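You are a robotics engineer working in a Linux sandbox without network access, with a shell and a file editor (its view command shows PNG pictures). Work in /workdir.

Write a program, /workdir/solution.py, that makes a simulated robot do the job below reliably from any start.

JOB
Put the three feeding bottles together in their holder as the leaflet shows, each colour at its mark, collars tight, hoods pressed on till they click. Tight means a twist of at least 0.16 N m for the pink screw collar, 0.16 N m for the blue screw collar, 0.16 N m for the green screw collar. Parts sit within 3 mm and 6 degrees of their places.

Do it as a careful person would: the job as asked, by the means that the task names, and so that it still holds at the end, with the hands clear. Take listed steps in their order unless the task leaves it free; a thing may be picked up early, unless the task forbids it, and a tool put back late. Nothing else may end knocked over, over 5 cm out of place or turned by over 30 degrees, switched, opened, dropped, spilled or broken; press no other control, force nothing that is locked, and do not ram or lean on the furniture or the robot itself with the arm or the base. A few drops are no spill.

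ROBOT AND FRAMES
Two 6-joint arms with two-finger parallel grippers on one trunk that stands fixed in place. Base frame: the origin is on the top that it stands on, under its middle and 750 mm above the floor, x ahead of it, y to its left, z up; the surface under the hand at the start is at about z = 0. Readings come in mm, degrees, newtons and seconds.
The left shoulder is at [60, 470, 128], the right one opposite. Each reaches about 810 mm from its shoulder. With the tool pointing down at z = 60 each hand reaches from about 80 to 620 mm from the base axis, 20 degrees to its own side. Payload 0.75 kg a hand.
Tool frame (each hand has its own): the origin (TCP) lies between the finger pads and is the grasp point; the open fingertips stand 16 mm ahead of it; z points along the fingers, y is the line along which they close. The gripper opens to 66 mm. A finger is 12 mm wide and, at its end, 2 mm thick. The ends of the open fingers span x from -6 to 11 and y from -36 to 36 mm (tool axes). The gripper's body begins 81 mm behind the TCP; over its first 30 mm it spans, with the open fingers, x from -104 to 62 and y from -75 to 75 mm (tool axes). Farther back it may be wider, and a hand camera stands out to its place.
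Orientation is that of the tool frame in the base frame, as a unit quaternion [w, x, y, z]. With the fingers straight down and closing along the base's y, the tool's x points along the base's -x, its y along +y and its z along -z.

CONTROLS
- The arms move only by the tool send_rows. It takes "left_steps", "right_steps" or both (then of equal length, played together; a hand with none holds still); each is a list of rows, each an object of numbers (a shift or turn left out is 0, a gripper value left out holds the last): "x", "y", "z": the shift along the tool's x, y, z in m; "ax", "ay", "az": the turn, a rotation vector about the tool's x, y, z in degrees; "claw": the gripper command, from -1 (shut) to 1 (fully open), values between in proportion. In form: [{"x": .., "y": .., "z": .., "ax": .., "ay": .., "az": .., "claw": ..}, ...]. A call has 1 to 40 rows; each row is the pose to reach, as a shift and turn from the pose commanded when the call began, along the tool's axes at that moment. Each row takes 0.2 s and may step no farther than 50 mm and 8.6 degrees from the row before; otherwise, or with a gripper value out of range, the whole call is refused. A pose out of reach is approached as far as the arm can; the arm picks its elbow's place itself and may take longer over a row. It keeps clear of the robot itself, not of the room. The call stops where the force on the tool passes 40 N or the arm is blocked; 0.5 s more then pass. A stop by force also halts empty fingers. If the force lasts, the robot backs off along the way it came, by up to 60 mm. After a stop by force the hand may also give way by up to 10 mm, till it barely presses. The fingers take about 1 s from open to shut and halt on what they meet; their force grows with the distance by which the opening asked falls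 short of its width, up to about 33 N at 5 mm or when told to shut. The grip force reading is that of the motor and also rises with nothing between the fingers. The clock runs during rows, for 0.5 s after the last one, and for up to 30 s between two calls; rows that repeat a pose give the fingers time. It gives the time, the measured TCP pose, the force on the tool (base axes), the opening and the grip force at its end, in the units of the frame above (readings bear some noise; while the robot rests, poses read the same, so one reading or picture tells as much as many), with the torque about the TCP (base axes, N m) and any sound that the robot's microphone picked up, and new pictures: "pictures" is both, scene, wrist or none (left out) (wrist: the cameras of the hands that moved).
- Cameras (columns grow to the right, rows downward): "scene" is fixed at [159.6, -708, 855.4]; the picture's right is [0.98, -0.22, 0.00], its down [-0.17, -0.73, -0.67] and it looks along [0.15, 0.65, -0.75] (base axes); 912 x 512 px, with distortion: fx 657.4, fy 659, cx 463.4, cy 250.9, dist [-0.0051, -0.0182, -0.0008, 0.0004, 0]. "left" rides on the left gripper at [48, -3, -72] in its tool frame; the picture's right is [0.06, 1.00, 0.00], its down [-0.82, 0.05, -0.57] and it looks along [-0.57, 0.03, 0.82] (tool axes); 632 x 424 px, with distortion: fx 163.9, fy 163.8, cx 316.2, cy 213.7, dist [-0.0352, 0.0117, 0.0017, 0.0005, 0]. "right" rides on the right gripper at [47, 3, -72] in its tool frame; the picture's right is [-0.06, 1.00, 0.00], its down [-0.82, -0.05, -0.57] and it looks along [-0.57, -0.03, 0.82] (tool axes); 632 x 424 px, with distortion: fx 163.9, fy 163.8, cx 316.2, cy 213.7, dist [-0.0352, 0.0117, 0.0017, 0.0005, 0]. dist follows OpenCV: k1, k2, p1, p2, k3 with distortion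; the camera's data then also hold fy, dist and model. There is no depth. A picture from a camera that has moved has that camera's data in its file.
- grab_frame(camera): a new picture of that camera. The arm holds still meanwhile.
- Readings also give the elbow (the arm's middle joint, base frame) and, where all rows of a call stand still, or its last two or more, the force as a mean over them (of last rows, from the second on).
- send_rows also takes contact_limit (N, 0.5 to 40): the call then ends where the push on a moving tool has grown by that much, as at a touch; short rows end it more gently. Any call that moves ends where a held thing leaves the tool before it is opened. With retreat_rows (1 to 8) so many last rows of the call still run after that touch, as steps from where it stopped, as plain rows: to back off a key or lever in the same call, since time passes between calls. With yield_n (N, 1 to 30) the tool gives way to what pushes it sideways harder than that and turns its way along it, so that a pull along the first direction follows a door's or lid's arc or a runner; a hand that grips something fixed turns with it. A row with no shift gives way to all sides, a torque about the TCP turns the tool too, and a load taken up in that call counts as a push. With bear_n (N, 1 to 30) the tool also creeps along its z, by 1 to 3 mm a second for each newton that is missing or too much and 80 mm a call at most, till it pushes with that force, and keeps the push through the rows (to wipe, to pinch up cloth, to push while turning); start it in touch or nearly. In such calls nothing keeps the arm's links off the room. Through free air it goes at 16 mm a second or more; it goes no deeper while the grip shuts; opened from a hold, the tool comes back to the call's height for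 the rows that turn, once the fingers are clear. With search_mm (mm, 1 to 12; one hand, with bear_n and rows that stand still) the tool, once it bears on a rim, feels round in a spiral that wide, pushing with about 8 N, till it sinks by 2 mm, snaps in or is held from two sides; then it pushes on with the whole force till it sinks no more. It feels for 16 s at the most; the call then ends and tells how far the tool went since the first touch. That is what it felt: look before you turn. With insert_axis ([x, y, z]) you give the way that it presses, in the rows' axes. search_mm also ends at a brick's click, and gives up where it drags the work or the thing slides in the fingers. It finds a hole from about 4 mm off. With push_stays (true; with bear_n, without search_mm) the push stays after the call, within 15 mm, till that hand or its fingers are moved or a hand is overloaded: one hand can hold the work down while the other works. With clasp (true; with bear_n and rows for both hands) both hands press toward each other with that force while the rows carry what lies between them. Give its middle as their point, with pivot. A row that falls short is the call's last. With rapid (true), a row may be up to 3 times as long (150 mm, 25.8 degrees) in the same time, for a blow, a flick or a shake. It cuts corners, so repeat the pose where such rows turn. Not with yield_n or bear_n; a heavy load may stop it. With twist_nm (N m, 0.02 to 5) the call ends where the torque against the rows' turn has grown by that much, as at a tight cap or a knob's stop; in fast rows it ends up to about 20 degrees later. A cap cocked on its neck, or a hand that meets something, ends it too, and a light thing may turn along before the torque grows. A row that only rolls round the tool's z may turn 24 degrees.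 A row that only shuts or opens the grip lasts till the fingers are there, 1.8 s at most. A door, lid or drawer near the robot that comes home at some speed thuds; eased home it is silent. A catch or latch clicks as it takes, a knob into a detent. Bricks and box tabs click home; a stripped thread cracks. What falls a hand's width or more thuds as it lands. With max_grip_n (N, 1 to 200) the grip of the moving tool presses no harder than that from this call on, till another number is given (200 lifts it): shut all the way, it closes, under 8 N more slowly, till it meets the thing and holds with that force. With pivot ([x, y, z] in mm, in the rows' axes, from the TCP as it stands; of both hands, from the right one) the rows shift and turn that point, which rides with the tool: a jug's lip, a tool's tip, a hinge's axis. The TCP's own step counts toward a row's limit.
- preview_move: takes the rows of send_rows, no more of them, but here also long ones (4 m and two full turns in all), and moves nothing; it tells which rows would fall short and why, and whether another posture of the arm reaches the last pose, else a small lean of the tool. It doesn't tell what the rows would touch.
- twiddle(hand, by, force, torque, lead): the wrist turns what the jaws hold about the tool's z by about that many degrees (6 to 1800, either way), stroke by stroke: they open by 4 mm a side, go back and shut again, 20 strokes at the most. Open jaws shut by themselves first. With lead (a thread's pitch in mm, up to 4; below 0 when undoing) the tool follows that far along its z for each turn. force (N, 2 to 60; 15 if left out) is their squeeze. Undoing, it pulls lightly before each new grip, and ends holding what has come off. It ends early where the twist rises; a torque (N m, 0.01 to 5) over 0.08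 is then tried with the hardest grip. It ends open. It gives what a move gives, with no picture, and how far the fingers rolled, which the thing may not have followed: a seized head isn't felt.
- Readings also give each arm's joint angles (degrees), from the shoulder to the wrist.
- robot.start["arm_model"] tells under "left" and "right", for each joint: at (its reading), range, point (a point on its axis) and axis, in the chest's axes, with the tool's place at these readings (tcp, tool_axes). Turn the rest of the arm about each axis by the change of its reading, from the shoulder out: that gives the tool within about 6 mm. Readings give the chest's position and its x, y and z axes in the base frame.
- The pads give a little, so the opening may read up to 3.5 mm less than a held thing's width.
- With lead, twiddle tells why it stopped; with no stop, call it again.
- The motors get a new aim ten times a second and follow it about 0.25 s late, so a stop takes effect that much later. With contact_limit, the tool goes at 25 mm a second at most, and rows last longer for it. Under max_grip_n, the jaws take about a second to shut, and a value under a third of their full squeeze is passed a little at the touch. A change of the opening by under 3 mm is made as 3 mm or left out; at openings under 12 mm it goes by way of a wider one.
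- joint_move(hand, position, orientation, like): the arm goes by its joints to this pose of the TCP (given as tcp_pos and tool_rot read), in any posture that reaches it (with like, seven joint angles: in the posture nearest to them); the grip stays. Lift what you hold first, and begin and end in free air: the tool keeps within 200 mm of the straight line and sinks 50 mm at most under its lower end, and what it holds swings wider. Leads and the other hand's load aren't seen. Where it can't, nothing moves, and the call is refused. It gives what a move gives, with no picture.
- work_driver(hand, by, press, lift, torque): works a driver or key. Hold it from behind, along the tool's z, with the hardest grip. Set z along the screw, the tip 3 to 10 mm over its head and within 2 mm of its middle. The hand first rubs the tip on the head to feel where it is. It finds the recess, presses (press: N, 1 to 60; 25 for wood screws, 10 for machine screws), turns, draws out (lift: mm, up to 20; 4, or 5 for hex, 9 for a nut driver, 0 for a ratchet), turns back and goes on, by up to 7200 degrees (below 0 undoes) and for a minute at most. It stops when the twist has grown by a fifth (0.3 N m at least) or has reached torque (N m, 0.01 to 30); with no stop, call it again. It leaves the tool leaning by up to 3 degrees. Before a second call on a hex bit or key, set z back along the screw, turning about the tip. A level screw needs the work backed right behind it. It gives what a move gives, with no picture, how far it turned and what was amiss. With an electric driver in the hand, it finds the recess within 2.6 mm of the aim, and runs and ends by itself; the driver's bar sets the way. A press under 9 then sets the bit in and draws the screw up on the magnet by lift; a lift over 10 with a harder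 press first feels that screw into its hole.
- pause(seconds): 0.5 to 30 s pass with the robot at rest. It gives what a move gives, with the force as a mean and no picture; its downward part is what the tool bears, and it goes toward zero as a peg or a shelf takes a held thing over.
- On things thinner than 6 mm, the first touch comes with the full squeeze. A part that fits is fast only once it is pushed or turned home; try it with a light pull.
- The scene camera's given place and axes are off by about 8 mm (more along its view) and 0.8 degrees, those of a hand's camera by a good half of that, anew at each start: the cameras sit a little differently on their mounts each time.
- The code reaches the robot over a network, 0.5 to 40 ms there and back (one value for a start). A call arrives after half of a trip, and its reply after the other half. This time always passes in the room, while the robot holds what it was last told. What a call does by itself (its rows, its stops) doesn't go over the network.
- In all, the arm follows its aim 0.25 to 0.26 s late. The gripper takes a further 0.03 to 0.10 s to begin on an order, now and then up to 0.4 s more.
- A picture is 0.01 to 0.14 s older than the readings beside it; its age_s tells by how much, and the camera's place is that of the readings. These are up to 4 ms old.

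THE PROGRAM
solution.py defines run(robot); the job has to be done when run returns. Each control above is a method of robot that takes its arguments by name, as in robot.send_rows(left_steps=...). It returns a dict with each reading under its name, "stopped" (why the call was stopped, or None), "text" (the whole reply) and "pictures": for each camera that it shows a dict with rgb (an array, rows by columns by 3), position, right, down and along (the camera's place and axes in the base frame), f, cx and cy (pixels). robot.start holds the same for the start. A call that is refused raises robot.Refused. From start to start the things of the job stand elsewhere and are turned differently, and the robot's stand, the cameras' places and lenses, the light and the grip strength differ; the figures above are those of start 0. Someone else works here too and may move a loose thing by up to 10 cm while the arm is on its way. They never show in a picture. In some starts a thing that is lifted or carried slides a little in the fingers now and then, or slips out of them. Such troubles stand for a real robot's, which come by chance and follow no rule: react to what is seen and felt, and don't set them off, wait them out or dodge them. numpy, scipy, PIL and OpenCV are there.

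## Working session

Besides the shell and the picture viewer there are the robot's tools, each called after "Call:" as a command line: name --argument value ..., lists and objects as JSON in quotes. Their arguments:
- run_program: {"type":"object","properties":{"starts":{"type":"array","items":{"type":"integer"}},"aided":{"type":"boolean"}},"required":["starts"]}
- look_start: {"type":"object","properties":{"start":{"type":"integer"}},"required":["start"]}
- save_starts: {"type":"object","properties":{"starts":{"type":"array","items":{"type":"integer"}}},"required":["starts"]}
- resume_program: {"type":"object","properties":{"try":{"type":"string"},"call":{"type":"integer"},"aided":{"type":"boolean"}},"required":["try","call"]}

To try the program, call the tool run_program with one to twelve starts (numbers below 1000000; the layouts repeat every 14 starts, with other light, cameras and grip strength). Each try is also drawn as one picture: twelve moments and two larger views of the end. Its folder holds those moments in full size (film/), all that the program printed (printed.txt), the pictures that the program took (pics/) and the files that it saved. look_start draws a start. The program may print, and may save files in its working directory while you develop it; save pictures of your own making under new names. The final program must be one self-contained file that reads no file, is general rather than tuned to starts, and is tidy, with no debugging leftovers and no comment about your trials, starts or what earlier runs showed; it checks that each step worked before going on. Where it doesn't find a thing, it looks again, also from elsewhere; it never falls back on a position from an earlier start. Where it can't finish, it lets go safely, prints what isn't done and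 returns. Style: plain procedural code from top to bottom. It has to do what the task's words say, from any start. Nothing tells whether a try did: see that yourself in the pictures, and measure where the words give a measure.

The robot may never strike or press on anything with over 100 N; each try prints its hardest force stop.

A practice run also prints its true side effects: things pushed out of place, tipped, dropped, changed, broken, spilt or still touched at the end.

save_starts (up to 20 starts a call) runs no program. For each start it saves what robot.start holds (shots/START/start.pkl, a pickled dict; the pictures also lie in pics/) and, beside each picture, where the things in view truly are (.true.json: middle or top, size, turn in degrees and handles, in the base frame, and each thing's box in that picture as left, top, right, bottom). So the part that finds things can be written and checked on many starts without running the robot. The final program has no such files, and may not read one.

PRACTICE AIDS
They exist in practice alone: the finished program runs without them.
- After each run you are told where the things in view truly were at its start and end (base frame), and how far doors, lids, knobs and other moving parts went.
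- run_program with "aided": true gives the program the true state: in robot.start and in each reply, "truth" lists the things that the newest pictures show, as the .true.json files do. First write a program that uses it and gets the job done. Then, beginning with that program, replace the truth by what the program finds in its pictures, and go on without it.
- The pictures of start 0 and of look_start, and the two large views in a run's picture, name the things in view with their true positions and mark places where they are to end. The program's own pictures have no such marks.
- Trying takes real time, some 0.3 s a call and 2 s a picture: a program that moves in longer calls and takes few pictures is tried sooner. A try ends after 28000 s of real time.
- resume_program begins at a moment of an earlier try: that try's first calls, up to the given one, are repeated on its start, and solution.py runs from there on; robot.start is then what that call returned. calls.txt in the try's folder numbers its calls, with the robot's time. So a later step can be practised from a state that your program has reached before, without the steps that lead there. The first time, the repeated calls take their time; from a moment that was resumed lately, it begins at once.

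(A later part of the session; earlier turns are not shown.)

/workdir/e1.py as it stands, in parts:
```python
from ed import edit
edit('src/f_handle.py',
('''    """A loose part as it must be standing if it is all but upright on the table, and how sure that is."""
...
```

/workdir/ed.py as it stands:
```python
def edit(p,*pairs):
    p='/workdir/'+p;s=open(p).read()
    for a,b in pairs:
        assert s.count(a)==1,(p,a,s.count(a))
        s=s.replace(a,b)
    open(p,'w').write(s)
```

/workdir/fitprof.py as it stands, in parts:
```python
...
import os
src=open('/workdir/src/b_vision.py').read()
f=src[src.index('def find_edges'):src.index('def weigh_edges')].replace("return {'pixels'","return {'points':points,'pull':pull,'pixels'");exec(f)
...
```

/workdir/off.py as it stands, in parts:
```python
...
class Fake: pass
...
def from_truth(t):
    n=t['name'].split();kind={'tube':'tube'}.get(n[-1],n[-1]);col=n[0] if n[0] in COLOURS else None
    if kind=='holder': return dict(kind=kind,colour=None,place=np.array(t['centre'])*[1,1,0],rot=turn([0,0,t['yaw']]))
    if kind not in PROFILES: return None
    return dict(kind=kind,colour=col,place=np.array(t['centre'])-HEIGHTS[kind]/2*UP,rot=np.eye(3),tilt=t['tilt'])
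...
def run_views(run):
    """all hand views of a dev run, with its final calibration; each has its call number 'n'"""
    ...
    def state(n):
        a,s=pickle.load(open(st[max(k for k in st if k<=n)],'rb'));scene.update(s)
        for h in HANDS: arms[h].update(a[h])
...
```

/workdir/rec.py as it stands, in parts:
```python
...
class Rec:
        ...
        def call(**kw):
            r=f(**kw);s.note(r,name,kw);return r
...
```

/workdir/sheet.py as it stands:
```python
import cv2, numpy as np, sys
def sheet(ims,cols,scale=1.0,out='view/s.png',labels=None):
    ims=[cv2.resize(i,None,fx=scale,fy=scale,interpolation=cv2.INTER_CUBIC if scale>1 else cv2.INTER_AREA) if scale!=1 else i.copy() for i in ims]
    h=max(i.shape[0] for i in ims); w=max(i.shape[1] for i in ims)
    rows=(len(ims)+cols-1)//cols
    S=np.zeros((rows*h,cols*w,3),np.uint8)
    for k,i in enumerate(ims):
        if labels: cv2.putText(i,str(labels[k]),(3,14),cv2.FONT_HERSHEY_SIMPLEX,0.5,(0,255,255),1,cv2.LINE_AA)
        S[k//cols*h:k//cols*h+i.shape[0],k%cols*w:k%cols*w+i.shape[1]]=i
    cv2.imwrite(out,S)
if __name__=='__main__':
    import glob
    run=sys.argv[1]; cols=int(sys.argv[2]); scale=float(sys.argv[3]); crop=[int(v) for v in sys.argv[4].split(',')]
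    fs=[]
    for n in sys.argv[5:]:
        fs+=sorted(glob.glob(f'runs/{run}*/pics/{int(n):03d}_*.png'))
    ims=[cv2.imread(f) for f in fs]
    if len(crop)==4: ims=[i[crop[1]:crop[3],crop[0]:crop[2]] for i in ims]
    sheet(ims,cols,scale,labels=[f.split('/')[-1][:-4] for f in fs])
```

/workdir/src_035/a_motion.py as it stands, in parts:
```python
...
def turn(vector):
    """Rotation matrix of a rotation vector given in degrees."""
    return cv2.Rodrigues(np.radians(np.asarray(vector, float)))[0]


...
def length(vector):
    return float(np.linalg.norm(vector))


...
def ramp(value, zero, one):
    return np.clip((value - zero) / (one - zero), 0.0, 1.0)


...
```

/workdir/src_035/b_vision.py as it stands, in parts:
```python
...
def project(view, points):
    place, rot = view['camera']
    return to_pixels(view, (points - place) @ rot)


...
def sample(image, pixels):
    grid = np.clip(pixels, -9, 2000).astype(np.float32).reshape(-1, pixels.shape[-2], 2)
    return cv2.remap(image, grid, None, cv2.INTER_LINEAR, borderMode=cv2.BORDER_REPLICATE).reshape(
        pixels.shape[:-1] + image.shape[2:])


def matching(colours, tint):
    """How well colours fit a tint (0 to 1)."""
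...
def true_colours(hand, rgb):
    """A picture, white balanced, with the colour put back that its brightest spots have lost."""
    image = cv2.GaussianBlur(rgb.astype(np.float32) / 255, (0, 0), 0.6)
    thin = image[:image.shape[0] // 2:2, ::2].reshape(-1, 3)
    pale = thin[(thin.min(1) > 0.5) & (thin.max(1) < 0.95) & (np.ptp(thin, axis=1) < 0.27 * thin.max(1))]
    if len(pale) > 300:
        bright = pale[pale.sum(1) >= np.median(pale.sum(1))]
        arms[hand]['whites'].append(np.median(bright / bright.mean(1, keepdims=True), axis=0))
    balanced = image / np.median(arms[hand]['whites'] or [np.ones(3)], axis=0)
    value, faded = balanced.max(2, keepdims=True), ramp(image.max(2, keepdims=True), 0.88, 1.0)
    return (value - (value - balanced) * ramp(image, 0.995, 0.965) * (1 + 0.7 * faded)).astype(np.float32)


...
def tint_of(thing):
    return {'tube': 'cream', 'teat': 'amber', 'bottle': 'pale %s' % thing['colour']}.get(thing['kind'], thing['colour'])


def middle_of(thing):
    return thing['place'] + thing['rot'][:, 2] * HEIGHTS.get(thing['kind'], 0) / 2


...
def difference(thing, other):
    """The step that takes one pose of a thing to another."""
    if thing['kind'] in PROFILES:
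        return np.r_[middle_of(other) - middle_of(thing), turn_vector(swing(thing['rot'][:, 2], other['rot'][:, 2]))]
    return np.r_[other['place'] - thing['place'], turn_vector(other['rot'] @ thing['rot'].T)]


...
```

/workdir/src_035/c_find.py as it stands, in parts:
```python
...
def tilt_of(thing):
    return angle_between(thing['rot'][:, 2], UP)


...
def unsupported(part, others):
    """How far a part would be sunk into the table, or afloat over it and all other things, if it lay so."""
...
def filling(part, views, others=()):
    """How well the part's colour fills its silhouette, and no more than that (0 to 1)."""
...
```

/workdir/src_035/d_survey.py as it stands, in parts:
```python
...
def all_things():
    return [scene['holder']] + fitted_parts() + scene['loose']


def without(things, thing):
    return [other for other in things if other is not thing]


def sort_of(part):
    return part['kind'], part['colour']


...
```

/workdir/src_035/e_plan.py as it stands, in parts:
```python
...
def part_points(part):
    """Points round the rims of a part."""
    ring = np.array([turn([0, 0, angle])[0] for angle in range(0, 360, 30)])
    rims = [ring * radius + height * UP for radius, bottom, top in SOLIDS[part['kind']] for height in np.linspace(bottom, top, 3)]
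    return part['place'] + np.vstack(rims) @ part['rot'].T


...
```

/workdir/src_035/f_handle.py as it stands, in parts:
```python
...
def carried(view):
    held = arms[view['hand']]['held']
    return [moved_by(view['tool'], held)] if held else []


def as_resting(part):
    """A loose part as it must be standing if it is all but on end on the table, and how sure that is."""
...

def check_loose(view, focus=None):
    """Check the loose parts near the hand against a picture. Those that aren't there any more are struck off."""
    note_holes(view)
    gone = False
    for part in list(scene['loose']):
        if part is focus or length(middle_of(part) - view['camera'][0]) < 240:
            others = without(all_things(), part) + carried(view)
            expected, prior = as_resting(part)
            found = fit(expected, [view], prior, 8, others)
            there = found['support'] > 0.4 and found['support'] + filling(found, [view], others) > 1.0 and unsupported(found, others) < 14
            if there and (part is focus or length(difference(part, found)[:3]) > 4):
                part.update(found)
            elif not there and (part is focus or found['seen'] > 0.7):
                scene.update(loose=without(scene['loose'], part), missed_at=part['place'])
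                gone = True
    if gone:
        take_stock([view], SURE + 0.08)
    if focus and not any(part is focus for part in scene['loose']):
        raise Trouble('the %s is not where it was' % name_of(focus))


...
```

```bash
cd /workdir && cat > t29.py <<'EOF'
"""exposure of the hand cameras over a run"""
import glob,sys,re,numpy as np,cv2,os
rows={}
for d in sorted(glob.glob('runs/02[3-9]*')+glob.glob('runs/03[5-9]*')+glob.glob('runs/04*')):
    for h in('left','right'):
        fs=sorted(glob.glob(d+'/pics/*_%s.png'%h))[1:8]
        if len(fs)<5: continue
        ims=np.array([cv2.imread(f)[::2,::2] for f in fs]);top=ims[:,:95].reshape(-1,3)
        rows[d[5:]+' '+h]=(np.percentile(top.mean(1),25),np.median(top.mean(1)),(top.min(1)>250).mean(),np.median(ims[:,120:200].mean(3)))
o=sorted(rows.items(),key=lambda r:-r[1][2]-r[1][1]/1000);print(len(o))
for k,r in o[:28]+o[-6:]: print(k,np.round(r,2))
EOF
python3 t29.py
```

```text
136
035_start413 right [ 78.67 141.67   0.21  43.67]
035_start415 left [ 74.   137.     0.17  44.  ]
035_start416 left [ 66.33 126.33   0.15  73.33]
028_start310 right [ 65.   113.67   0.14  42.33]
028_start309 right [ 68.67 115.67   0.12  46.33]
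035_start415 right [ 63.67 115.33   0.12  38.33]
035_start419 left [6.5670e+01 1.2533e+02 1.0000e-01 5.2670e+01]
029_start401 right [6.533e+01 1.190e+02 1.000e-01 4.133e+01]
023_start122 right [6.533e+01 1.150e+02 1.100e-01 3.800e+01]
023_start127 right [5.933e+01 1.100e+02 1.000e-01 4.667e+01]
023_start105 left [6.0000e+01 1.1633e+02 9.0000e-02 4.7330e+01]
024_start111 left [6.733e+01 1.230e+02 8.000e-02 4.833e+01]
023_start111 left [6.700e+01 1.230e+02 8.000e-02 4.833e+01]
023_start120 left [6.4000e+01 1.1633e+02 8.0000e-02 3.7330e+01]
024_start120 left [6.3330e+01 1.1533e+02 8.0000e-02 3.7000e+01]
023_start117 left [6.5000e+01 1.1967e+02 7.0000e-02 3.6670e+01]
024_start117 left [6.500e+01 1.190e+02 7.000e-02 3.667e+01]
028_start300 left [6.4670e+01 1.1733e+02 7.0000e-02 3.6330e+01]
035_start411 right [5.767e+01 1.040e+02 8.000e-02 3.333e+01]
026_start201 left [5.800e+01 1.100e+02 7.000e-02 3.967e+01]
028_start308 left [5.5670e+01 1.0733e+02 7.0000e-02 3.9670e+01]
024_start102 left [5.3670e+01 1.0933e+02 6.0000e-02 3.6670e+01]
029_start403 left [6.7670e+01 1.2233e+02 5.0000e-02 3.9330e+01]
023_start102 left [5.3670e+01 1.0967e+02 6.0000e-02 3.7000e+01]
028_start309 left [6.467e+01 1.230e+02 5.000e-02 5.967e+01]
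026_start200 left [5.3330e+01 1.0867e+02 6.0000e-02 3.7330e+01]
023_start117 right [5.9000e+01 1.0633e+02 6.0000e-02 7.0330e+01]
023_start123 left [6.000e+01 1.110e+02 5.000e-02 4.067e+01]
024_start115 right [46.   82.67  0.   26.33]
028_start304 right [44.   81.    0.   29.67]
028_start301 left [42.   80.33  0.   22.67]
035_start414 left [38.67 79.67  0.   27.67]
026_start210 right [41.   75.67  0.   29.67]
035_start413 left [37.   72.33  0.   20.  ]
```

```bash
cd /workdir; cat t13.py; cat data.py; cat > t30.py <<'EOF'
"""t30.py RUN...: how check_loose judges parts that are there, and parts that are not"""
exec(open("off.py").read())
import multiprocessing as mp
cv2.setNumThreads(1)
def there_of(part,v,others):
    keep=list(scene['loose']);old=take_stock
    e,prior=as_resting(part);f=fit(e,[v],prior,8,others)
    fl=filling(f,[v],others)
    ok=eval(__import__('os').environ.get('RULE',"f['support']>0.4 and f['support']+fl>1.0 and unsupported(f,others)<14"))
    return ok,f,fl
def one(run):
    V=run_views(run);out=[];rng=np.random.default_rng(0);first=min(int(f.split('_')[-1][:-4]) for f in glob.glob(f'runs/{run}*/state_*.pkl') if not f.endswith('_0.pkl'))
    calls=[n for n in V.calls if n>first][:260]
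    for n in calls:
        V.state(n-1);v=V[n]
        if not v['truth'] or v['tool'][0][2]>190 and n%3: continue
        T=[dict(from_truth(t),c=np.array(t['centre'])) for t in v['truth'] if from_truth(t) and 'holder' not in t['name']]
        near=[p for p in scene['loose'] if length(middle_of(p)-v['camera'][0])<240]
        for part in near:
            if not any(sort_of(t)==sort_of(part) and length(t['c']-middle_of(part))<11 and abs(t['tilt']-tilt_of(part))<8 for t in T): continue
            local=(middle_of(part)-v['tool'][0])@v['tool'][1];focus=length(local[:2])<12 and not arms[v['hand']]['held']
            if not focus and rng.random()>.35: continue
            others=without(all_things(),part)+carried(v);ok,f,fl=there_of(part,v,others)
            out.append((run,n,v['hand'],part['kind'],part['colour'],'F' if focus else 'P',ok,f['support'],f['seen'],fl,length(difference(part,f)[:2])))
            if focus:
                for a in (0,120,240):
                    q=dict(part,place=part['place']+turn([0,0,a+n])[0]*rng.uniform(25,55))
                    if any(tint_of(t)==tint_of(q) and length((t['c']-middle_of(q))[:2])<20 for t in T): continue
                    ok,f,fl=there_of(q,v,others)
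                    if not any(sort_of(t)==sort_of(q) and length((t['c']-middle_of(f))[:2])<10 for t in T): out.append((run,n,v['hand'],part['kind'],part['colour'],'N',ok,f['support'],f['seen'],fl,0))
                if part['colour']:
                    for c in set(COLOURS)-{part['colour']}:
                        ok,f,fl=there_of(dict(part,colour=c),v,others);out.append((run,n,v['hand'],part['kind'],c,'C',ok,f['support'],f['seen'],fl,0))
    return out
if __name__=='__main__':
    runs=[a for a in sys.argv[1:] if a[0]!='-'] or '035_start413 035_start415 035_start416 035_start419 029_start401 024_start111 024_start120 024_start117 035_start414 026_start210 027_start207 024_start115'.split()
    with mp.Pool(2) as p: R=sum(p.map(one,runs,1),[])
    pickle.dump(R,open('cache/t30.pkl','wb'))
    for run in runs:
        r=[x for x in R if x[0]==run];F=[x for x in r if x[5]=='F'];P=[x for x in r if x[5]=='P' and x[8]>.7];N=[x for x in r if x[5] in 'NC']
        print(run,'focus miss %d/%d (5%%: %.2f)'%(sum(not x[6] for x in F),len(F),np.percentile([x[7]+x[9] for x in F] or [0],5)),'struck %d/%d'%(sum(not x[6] for x in P),len(P)),'false %d/%d (max %.2f)'%(sum(x[6] for x in N),len(N),max([x[7]+x[9] for x in N] or [0])))
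    if '-v' in sys.argv:
        for x in R:
            if x[5]=='F' and x[7]+x[9]<1.15 or x[5]=='P' and x[8]>.7 and not x[6] or x[5] in 'NC' and x[7]+x[9]>.9: print(x[0][-3:],*x[1:7],'s%.2f seen%.2f f%.2f d%.1f'%x[7:])
EOF
time python3 t30.py -v
```

```text
__name__='x'
exec(open("t12.py").read())
cv2.setNumThreads(1)
for run in sys.argv[1:]:
    vs,parts=survey_set(run);t0=time.time()
    found=find_parts(vs,SORTS,[scene['holder']]);txt=[];used=set();sc={}
    for p in parts:
        m=[(k,f) for k,f in enumerate(found) if sort_of(f)==sort_of(p) and length(middle_of(f)-middle_of(p))<15]
        if not m: txt.append('MISS %s t%d'%(name_of(p),p['tilt']));continue
        k,f=m[0];used.add(k);sc.setdefault(p['kind'],[]).append(f['score'])
        if abs(tilt_of(f)-p['tilt'])>8: txt.append('TILT %s %d/%d %.2f'%(name_of(p),tilt_of(f),p['tilt'],f['score']))
    fp=sorted([f for k,f in enumerate(found) if k not in used],key=lambda f:-f['score'])[:2]
    print(run[-8:],' '.join('%s %d'%(k[:4],100*min(sc.get(k,[0]))) for k in SEATS),txt,'FP',['%s %d,%d %.2f'%(name_of(f),*f['place'][:2],f['score']) for f in fp if f['score']>.55],'%.0fs'%(time.time()-t0),flush=True)
import pickle, glob, json, cv2, numpy as np, re
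def load(run):
    d=sorted(glob.glob(f'/workdir/runs/{run}*'))[0]
    log=pickle.load(open(d+'/log.pkl','rb'))
    files={c:sorted(glob.glob(d+f'/pics/*_{c}.png'),key=lambda f:int(f.split('/')[-1].split('_')[0])) for c in('left','right','scene')}
    idx={c:0 for c in files}; out=[]; state=None
    for e in log:
        if 'left_tcp_pos' in e: state=e
        for c,p in e['pics'].items():
            f=files[c][idx[c]]; idx[c]+=1
            p=dict(p); p['file']=f; p['name']=c; p['state']=state; p['truth']=e.get('truth'); p['no']=int(f.split('/')[-1].split('_')[0])
            p['rgb']=cv2.imread(f)[:,:,::-1].copy()
            out.append(p)
    return log,out
035_start413 focus miss 3/26 (5%: 0.65) struck 1/21 false 0/107 (max 0.76)
035_start415 focus miss 1/3 (5%: 0.73) struck 0/1 false 0/15 (max 0.61)
035_start416 focus miss 1/7 (5%: 0.96) struck 0/0 false 0/27 (max 0.65)
035_start419 focus miss 0/3 (5%: 1.53) struck 0/0 false 0/15 (max 0.72)
029_start401 focus miss 0/32 (5%: 1.44) struck 1/19 false 0/142 (max 0.73)
024_start111 focus miss 0/22 (5%: 1.50) struck 0/11 false 0/93 (max 0.93)
024_start120 focus miss 0/21 (5%: 1.55) struck 0/13 false 0/91 (max 0.72)
024_start117 focus miss 0/20 (5%: 1.53) struck 0/10 false 0/86 (max 0.92)
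035_start414 focus miss 0/26 (5%: 1.54) struck 0/20 false 0/114 (max 0.98)
026_start210 focus miss 0/22 (5%: 1.53) struck 0/14 false 0/94 (max 0.82)
027_start207 focus miss 0/20 (5%: 1.59) struck 0/10 false 0/88 (max 0.72)
024_start115 focus miss 0/21 (5%: 1.56) struck 0/13 false 0/90 (max 0.87)
413 338 right teat None F True s0.41 seen1.00 f0.59 d2.1
413 551 right teat None F True s0.54 seen1.00 f0.52 d0.4
413 580 right teat None F True s0.54 seen1.00 f0.51 d0.6
413 585 right teat None F False s0.25 seen1.00 f0.32 d4.1
413 827 right hood pink P False s0.45 seen1.00 f0.48 d1.3
413 827 right collar pink F False s0.45 seen1.00 f0.43 d2.8
413 886 right collar pink F False s0.21 seen1.00 f0.26 d3.3
413 945 right collar pink F True s0.58 seen1.00 f0.47 d2.7
413 1074 right collar blue F True s0.43 seen1.00 f0.71 d3.4
415 48 left bottle pink F False s0.36 seen1.00 f0.29 d3.7
416 169 left tube None F False s0.27 seen0.62 f0.61 d1.4
401 779 right hood pink P False s0.00 seen1.00 f0.00 d0.0
111 289 right teat None N False s0.22 seen1.00 f0.72 d0.0
117 259 left teat None N False s0.24 seen0.53 f0.68 d0.0
414 42 left bottle blue N False s0.36 seen1.00 f0.62 d0.0
real	2m20.277s
user	3m0.718s
sys	0m6.339s
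```

```bash
cd /workdir && cat ed.py && python3 - <<'EOF'
from ed import edit
edit('src/b_vision.py',("""    value, faded = balanced.max(2, keepdims=True), ramp(image.max(2, keepdims=True), 0.88, 1.0)
    return (value - (value - balanced) * ramp(image, 0.995, 0.965) * (1 + 0.7 * faded)).astype(np.float32)
""","""    value, faded, clipped = balanced.max(2, keepdims=True), ramp(image.max(2, keepdims=True), 0.88, 1.0), ramp(image, 0.965, 0.995)
    image = (value - (value - balanced) * (1 - clipped) * (1 + 0.7 * faded)).astype(np.float32)
    # Where its strongest channel is cut off, pink has turned to magenta, blue to cyan and amber to yellow.
    vivid = ramp(np.ptp(image, axis=2), 0.3, 0.45)
    for high, middle, low, share, weight in ((0, 2, 1, 0.5, 1), (2, 1, 0, 0.5, 1), (0, 1, 2, 0.7, vivid)):
        excess = image[..., middle] - image[..., low] - share * (image[..., high] - image[..., low])
        image[..., middle] -= np.maximum(excess, 0) * clipped[..., high] * weight
    return image
"""))
EOF
python3 t28.py 035_start413 1471:hood:pink 827:collar:pink 585:teat:- 338:teat:- 886:collar:pink 1208:collar:blue; cp view/a.png view/b.png; python3 t28.py 035_start415 48:bottle:pink 48:bottle:blue;  cp view/a.png view/c.png; python3 t28.py 035_start416 169:tube:-; cp view/a.png view/d.png; python3 t28.py 029_start401 779:hood:pink; python3 -c "
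import cv2,numpy as np
cv2.imwrite('view/a.png',np.vstack([cv2.imread('view/%s.png'%k) for k in 'bcda']))"
```

```text
def edit(p,*pairs):
    p='/workdir/'+p;s=open(p).read()
    for a,b in pairs:
        assert s.count(a)==1,(p,a,s.count(a))
        s=s.replace(a,b)
    open(p,'w').write(s)
1471 right hood pink [ 392.16 -122.44    7.1 ] t0.9 s0.88 0.91 -> hood pink [ 391.96 -120.7     7.03] t0.4 s0.53 0.91 seen 1.00 fill 0.66 unsup 1.1 whites [1.03 1.   0.97]
   colour [1.03 0.93 0.98] [329.99   0.1    1.03] raw [255 248 255]
827 right collar pink [ 285.6  -192.55    6.94] t1.4 s0.76 0.77 -> collar pink [ 285.58 -189.48    7.99] t0.2 s0.71 0.77 seen 1.00 fill 0.75 unsup 0.1 whites [1.03 1.   0.97]
   colour [0.52 0.49 0.52] [291.68   0.06   0.52] raw [137 126 129]
585 right teat None [212.52 -65.29  22.41] t119.1 s0.54 0.86 -> teat None [210.66 -63.85  24.79] t114.0 s0.89 0.86 seen 1.00 fill 0.90 unsup 3.0 whites [1.03 1.   0.97]
   colour [0.98 0.84 0.47] [43.92  0.53  0.98] raw [255 255 165]
338 right teat None [ 180.75 -193.38    9.43] t1.7 s0.82 0.86 -> teat None [ 180.   -193.62    7.94] t0.7 s0.62 0.86 seen 1.00 fill 0.79 unsup 0.0 whites [1.05 1.   0.95]
   colour [0.88 0.67 0.3 ] [38.21  0.66  0.88] raw [226 165  87]
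886 right collar pink [ 285.7  -192.76    6.44] t1.7 s0.78 0.78 -> collar pink [ 283.94 -188.54    7.75] t1.4 s0.54 0.78 seen 1.00 fill 0.49 unsup 0.9 whites [1.03 1.   0.97]
   colour [0.89 0.89 0.94] [243.5    0.05   0.94] raw [238 230 234]
1208 right collar blue [283.24 -32.    32.94] t179.7 s0.51 0.76 -> collar blue [282.28 -31.81  33.24] t180.0 s0.80 0.76 seen 1.00 fill 0.79 unsup 0.1 whites [1.03 1.   0.97]
   colour [0.8  0.87 0.95] [213.31   0.16   0.95] raw [220 227 239]
48 left bottle pink [364.24 446.66   6.76] t1.0 s0.68 0.63 -> bottle pink [365.33 446.31   7.34] t0.3 s0.40 0.63 seen 1.00 fill 0.57 unsup 0.8 whites [1.05 0.99 0.97]
   colour [1.   0.86 0.93] [329.96   0.14   1.  ] raw [253 227 245]
48 left bottle blue [364.72 372.74   7.49] t0.4 s0.78 0.81 -> bottle blue [365.43 373.18   8.61] t0.4 s0.71 0.81 seen 0.83 fill 0.70 unsup 0.5 whites [1.05 0.99 0.97]
   colour [0.85 0.94 1.03] [210.     0.17   1.03] raw [243 253 254]
169 left tube None [194.13 447.95   8.74] t0.4 s0.69 0.65 -> tube None [194.23 448.36   8.81] t0.1 s0.60 0.65 seen 0.74 fill 0.60 unsup 0.8 whites [1.01 1.   0.99]
   colour [1.   1.   0.75] [59.88  0.25  1.  ] raw [255 255 214]
169 left tube None [250.9  558.14   9.03] t0.6 s0.76 0.64 -> tube None [250.88 557.72   8.  ] t0.0 s0.00 0.64 seen 0.00 fill 0.00 unsup 0.0 whites [1.01 1.   0.99]
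   colour [0.28 0.26 0.23] [37.65  0.18  0.28] raw [65 60 54]
169 left tube None [267.22 408.14   9.09] t0.2 s0.64 0.66 -> tube None [266.58 409.33   7.32] t0.3 s0.27 0.66 seen 0.62 fill 0.60 unsup 0.7 whites [1.01 1.   0.99]
   colour [0.97 0.96 0.65] [57.71  0.33  0.97] raw [238 231 174]
779 right hood pink [ 407.31 -102.86    7.65] t0.2 s0.82 0.84 -> hood pink [ 407.37 -102.82    8.  ] t0.0 s0.00 0.84 seen 1.00 fill 0.00 unsup 0.0 whites [1.   1.01 0.99]
   colour [0.35 0.61 0.87] [209.52   0.6    0.87] raw [ 89 158 220]
```

View /workdir/view/a.png

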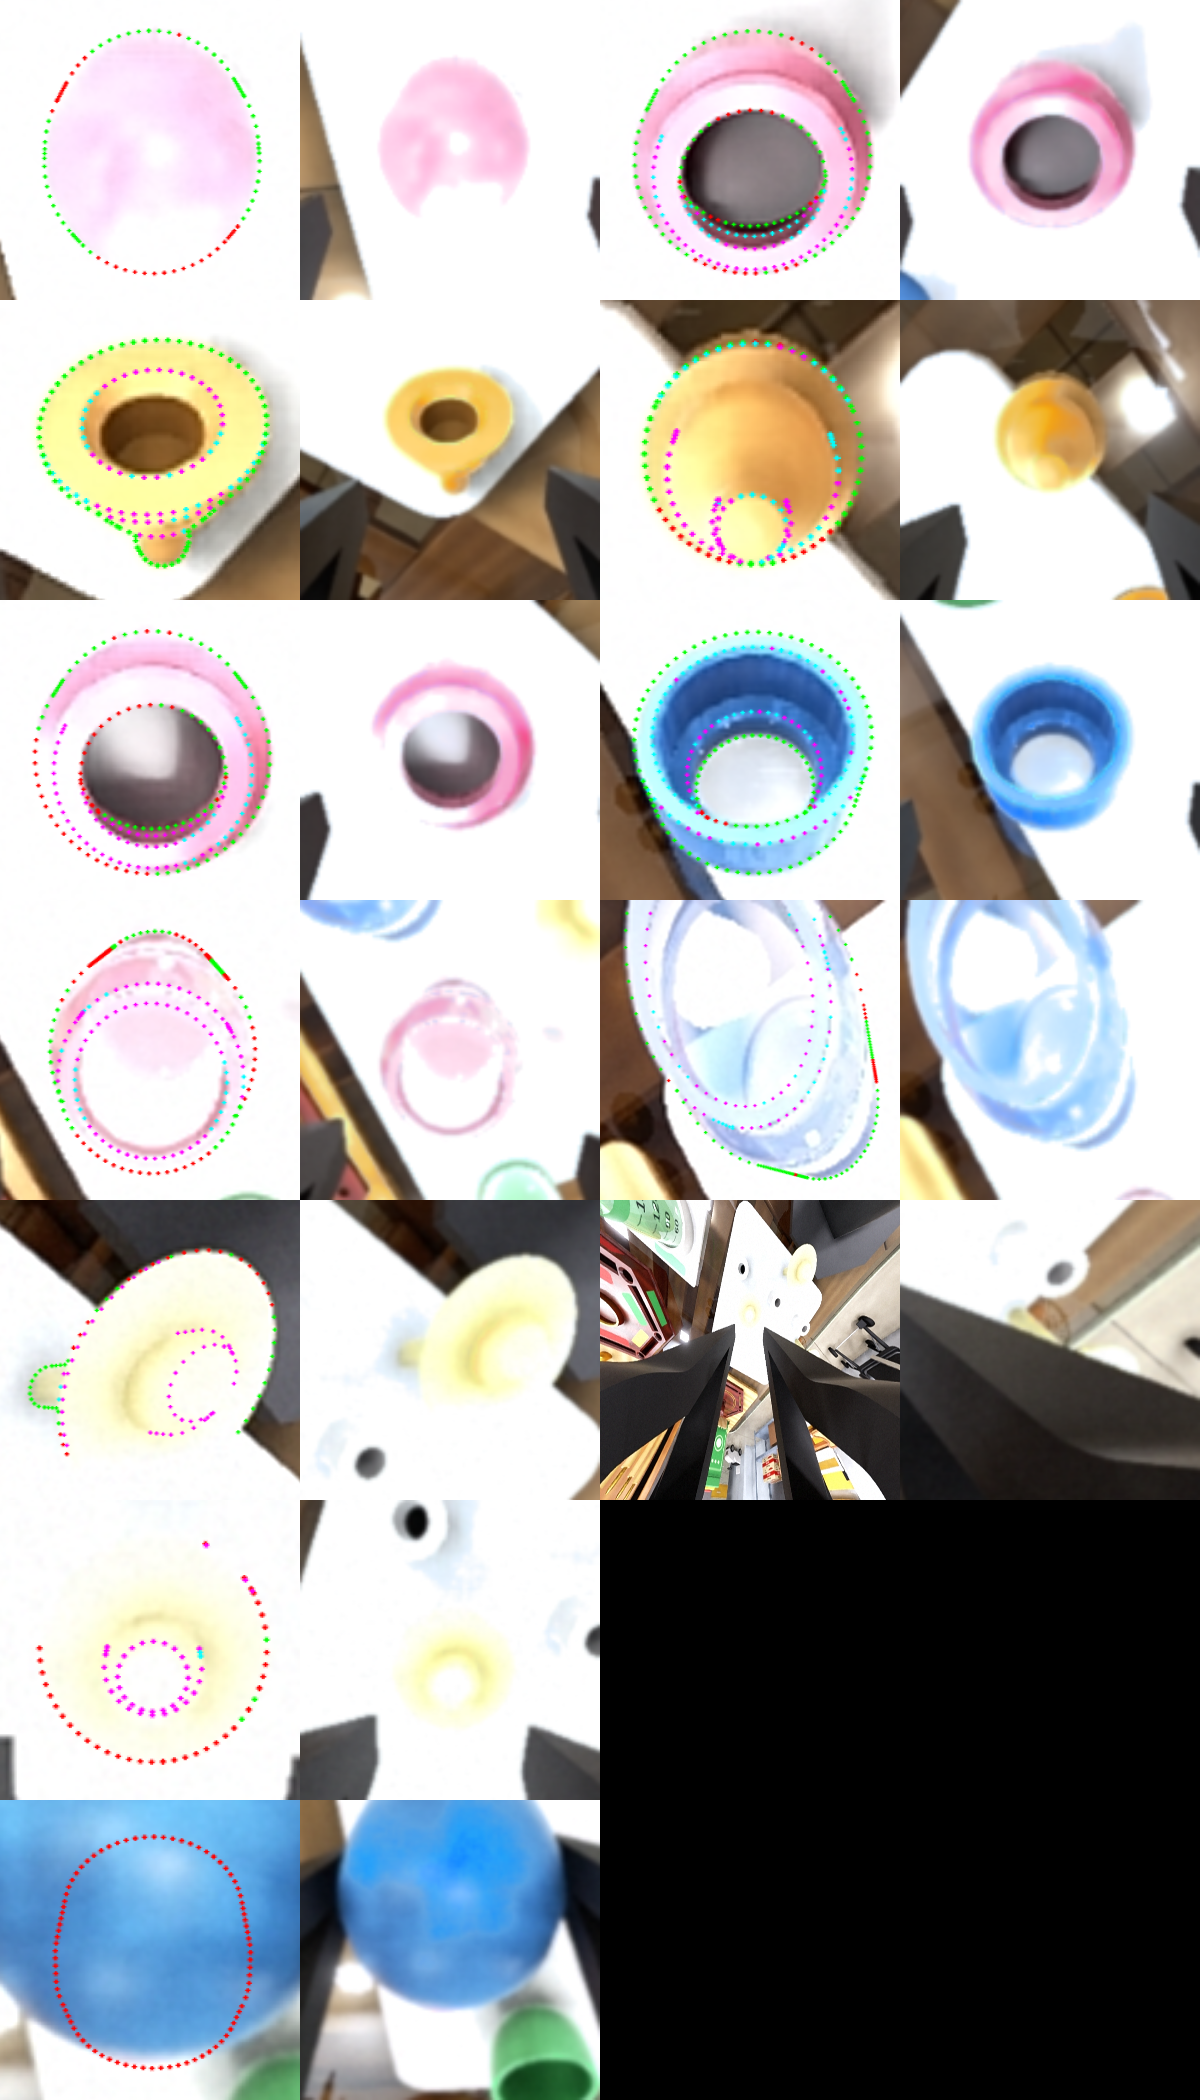

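```bash
cd /workdir && python3 - <<'EOF'
from ed import edit
edit('src/d_survey.py',("""def check_loose(view, focus=None):""","""def is_there(found, view, others):
    \"\"\"Whether a part is where it was fitted to a view. Less is asked of a part that is so brightly lit that its outline fades.\"\"\"
    colours = sample(view['image'], project(view, part_points(found)))
    match = matching(colours, tint_of(found))
    support = found['support'] + 0.25 * match @ ramp(colours.max(1), 0.9, 0.98) / (match.sum() + 2)
    return support > 0.4 and support + filling(found, [view], others) > 1.0 and unsupported(found, others) < 14


def check_loose(view, focus=None):"""),
("""            there = found['support'] > 0.4 and found['support'] + filling(found, [view], others) > 1.0 and unsupported(found, others) < 14
""","""            there = is_there(found, view, others)
"""))
EOF
RULE="is_there(f,v,others)" python3 t30.py -v; cat t12.py | head -30
```

```text
exec(open("off.py").read())
import os
def survey_set(run):
    V=run_views(run);ns=[n for n in V.calls if 0<n<=39]
    for h in HANDS: arms[h]['whites']=[]
    [V[n] for n in ns];vs=[V[n] for n in ns]
    tr={}
    for e in V.log[:40]:
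        for t in e.get('truth') or []: tr[(t['name'],tuple(np.round(np.array(t['centre'])/8)))]=t
    parts=[p for p in map(from_truth,tr.values()) if p]
    hold=[p for p in parts if p['kind']=='holder'][0]
    T=compose((scene['holder']['place'],scene['holder']['rot']),invert((hold['place'],hold['rot'])))
    if length(turn_vector(T[1]))>30: T=(scene['holder']['place']-hold['place'],np.eye(3))
    return vs,[moved_by(T,p) for p in parts if p['kind']!='holder']
if __name__=='__main__':
  for run in sys.argv[1:]:
    vs,parts=survey_set(run);out={}
    for p in parts:
        if p['tilt']>5: continue
        p=fit(p,best_views(p,vs),doubt(3,1,1),8,without(parts,p))
        for v in best_views(p,vs,4):
            eye=v['camera'][0];o=project(v,p['place']+round_outline(p,(eye-p['place'])@p['rot'])[0]@p['rot'].T);g=pixel_grid(v,o.min(0),o.max(0))
            if len(g)<50: continue
            c=np.all([covers(p,v,rays_through(v,g+d)) for d in ((1.5,0),(-1.5,0),(0,1.5),(0,-1.5))],0)
            if c.sum()>10: out.setdefault((tint_of(p),v['hand'][0]),[]).append(sample(v['image'],g[c]))
    print(run,'white',[np.median(arms[h]['whites'],0) for h in HANDS])
    for k in (('cream','l'),('amber','l'),('amber','r'),('pale pink','l'),('pink','r')):
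        if k in out:
            hsv=cv2.cvtColor(np.vstack(out[k])[None],cv2.COLOR_RGB2HSV)[0];hsv[:,0]=(hsv[:,0]+100)%360-100
            q=np.percentile(hsv,(10,50,90),axis=0)Traceback (most recent call last):
  File "<stdin>", line 2, in <module>
  File "/workdir/ed.py", line 4, in edit
    assert s.count(a)==1,(p,a,s.count(a))
           ^^^^^^^^^^^^^
AssertionError: ('/workdir/src/d_survey.py', 'def check_loose(view, focus=None):', 0)
multiprocessing.pool.RemoteTraceback: 
"""
Traceback (most recent call last):
  File "/workdir/t30.py", line 23, in one
    others=without(all_things(),part)+carried(v);ok,f,fl=there_of(part,v,others)
                                                         ~~~~~~~~^^^^^^^^^^^^^^^
  File "/workdir/t30.py", line 9, in there_of
    ok=eval(__import__('os').environ.get('RULE',"f['support']>0.4 and f['support']+fl>1.0 and unsupported(f,others)<14"))
  File "<string>", line 1, in <module>
NameError: name 'is_there' is not defined
"""

The above exception was the direct cause of the following exception:

Traceback (most recent call last):
  File "/workdir/t30.py", line 37, in <module>
    with mp.Pool(2) as p: R=sum(p.map(one,runs,1),[])
                                ~~~~~^^^^^^^^^^^^
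NameError: name 'is_there' is not defined
```

```bash
cd /workdir && R="035_start413 035_start415 035_start416 035_start419 029_start401 023_start111 023_start120 023_start122 023_start127 023_start105"; (SRC=/workdir/src_035 python3 t13.py $R > o1.txt 2>&1 &  python3 t13.py $R > o2.txt 2>&1; wait); echo OLD; cut -c1-230 o1.txt; echo NEW; cut -c1-230 o2.txt
```

```text
Still running in the background as job /tmp/bash_jobs.1000/d6320f18ed9d (pid 12160).
```

```bash
cd /workdir && python3 - <<'EOF'
from ed import edit
edit('src/f_handle.py',("""def check_loose(view, focus=None):""","""def is_there(found, view, others):
    \"\"\"Whether a part is where it was fitted to a view. Less is asked of a part that is so brightly lit that its outline fades.\"\"\"
    colours = sample(view['image'], project(view, part_points(found)))
    match = matching(colours, tint_of(found))
    support = found['support'] + 0.25 * match @ ramp(colours.max(1), 0.9, 0.98) / (match.sum() + 2)
    return support > 0.4 and support + filling(found, [view], others) > 1.0 and unsupported(found, others) < 14


def check_loose(view, focus=None):"""),
("""            there = found['support'] > 0.4 and found['support'] + filling(found, [view], others) > 1.0 and unsupported(found, others) < 14
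""","""            there = is_there(found, view, others)
"""))
EOF
cat o1.txt o2.txt | cut -c1-230
```

```text
start413 bott 72 tube 78 teat 0 coll 69 hood 40 ['MISS teat t0', 'MISS teat t0', 'MISS teat t0', 'MISS pink collar t0'] FP ['tube 185,-189 0.68', 'tube 205,-100 0.65'] 102s
start415 bott 63 tube 56 teat 54 coll 70 hood 67 [] FP [] 65s
start416 bott 67 tube 63 teat 70 coll 71 hood 83 [] FP [] 74s
start419 bott 65 tube 57 teat 72 coll 78 hood 82 [] FP [] 42s
start401 bott 73 tube 76 teat 65 coll 73 hood 83 ['TILT teat 2/17 0.66'] FP [] 40s
start111 bott 70 tube 56 teat 75 coll 81 hood 82 [] FP [] 69s
start120 bott 68 tube 59 teat 72 coll 80 hood 88 [] FP [] 43s
start122 bott 75 tube 80 teat 76 coll 74 hood 85 [] FP [] 34s
start127 bott 67 tube 69 teat 77 coll 77 hood 82 [] FP [] 51s
start105 bott 58 tube 77 teat 74 coll 80 hood 88 ['TILT teat 12/0 0.74'] FP [] 43s
start413 bott 72 tube 78 teat 59 coll 31 hood 56 ['MISS teat t0', 'TILT pink collar 12/0 0.32'] FP ['tube 208,-101 0.57'] 84s
start415 bott 69 tube 52 teat 71 coll 73 hood 81 [] FP [] 49s
start416 bott 74 tube 63 teat 74 coll 75 hood 88 [] FP [] 54s
start419 bott 71 tube 58 teat 78 coll 77 hood 85 [] FP [] 56s
start401 bott 73 tube 76 teat 67 coll 75 hood 87 ['TILT teat 1/17 0.67'] FP [] 47s
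start111 bott 72 tube 56 teat 80 coll 81 hood 88 [] FP [] 57s
start120 bott 68 tube 59 teat 75 coll 80 hood 89 [] FP [] 46s
start122 bott 75 tube 80 teat 80 coll 75 hood 88 [] FP [] 34s
start127 bott 67 tube 69 teat 78 coll 78 hood 86 [] FP [] 31s
start105 bott 58 tube 77 teat 77 coll 81 hood 88 [] FP [] 31s
```

```bash
cd /workdir && cat > t31.py <<'EOF'
"""t31.py RUN call...: raw and restored top halves"""
exec(open("off.py").read())
V=run_views(sys.argv[1]);ims=[]
for n in sys.argv[2:]:
    n=min(V.calls,key=lambda c:abs(c-int(n)));v=V[n];a=v['rgb'][:240,:,::-1].copy();cv2.putText(a,'%s %d'%(v['hand'],n),(5,230),0,.6,(0,255,255),2)
    ims.append(np.hstack([a,(v['image'][:240,:,::-1].clip(0,1)*255).astype(np.uint8)]))
cv2.imwrite('view/a.png',np.vstack(ims))
print([(n,V[n]['hand'][0]) for n in V.calls if n<46])
EOF
python3 t31.py 035_start413 29 31 33 35 37 39;  RULE="is_there(f,v,others)" python3 t30.py -v
```

```text
[(0, 'l'), (3, 'l'), (5, 'l'), (7, 'l'), (9, 'l'), (11, 'l'), (13, 'l'), (15, 'l'), (17, 'l'), (19, 'l'), (21, 'l'), (23, 'l'), (25, 'l'), (29, 'r'), (31, 'r'), (33, 'r'), (35, 'r'), (37, 'r'), (39, 'r'), (41, 'r'), (43, 'r'), (45, 'r')]
035_start413 focus miss 0/26 (5%: 1.40) struck 0/21 false 0/107 (max 0.76)
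035_start415 focus miss 0/3 (5%: 1.02) struck 0/1 false 0/15 (max 0.60)
035_start416 focus miss 0/7 (5%: 0.97) struck 0/0 false 0/27 (max 0.64)
035_start419 focus miss 0/3 (5%: 1.56) struck 0/0 false 0/15 (max 0.82)
029_start401 focus miss 0/32 (5%: 1.44) struck 1/19 false 0/142 (max 0.73)
024_start111 focus miss 0/22 (5%: 1.54) struck 0/11 false 0/93 (max 0.93)
024_start120 focus miss 0/21 (5%: 1.58) struck 0/13 false 0/91 (max 0.73)
024_start117 focus miss 0/20 (5%: 1.53) struck 0/10 false 0/86 (max 0.92)
035_start414 focus miss 0/26 (5%: 1.54) struck 0/20 false 0/114 (max 0.98)
026_start210 focus miss 0/22 (5%: 1.53) struck 0/14 false 0/94 (max 0.82)
027_start207 focus miss 0/20 (5%: 1.59) struck 0/10 false 0/88 (max 0.73)
024_start115 focus miss 0/21 (5%: 1.56) struck 0/13 false 0/90 (max 0.87)
413 886 right collar pink F True s0.54 seen1.00 f0.49 d3.9
415 48 left bottle pink F True s0.40 seen1.00 f0.57 d1.0
416 169 left tube None F True s0.27 seen0.62 f0.60 d1.4
401 779 right hood pink P False s0.00 seen1.00 f0.00 d0.0
111 289 right teat None N False s0.22 seen1.00 f0.72 d0.0
117 259 left teat None N False s0.24 seen0.53 f0.68 d0.0
414 42 left bottle blue N False s0.36 seen1.00 f0.62 d0.0
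```

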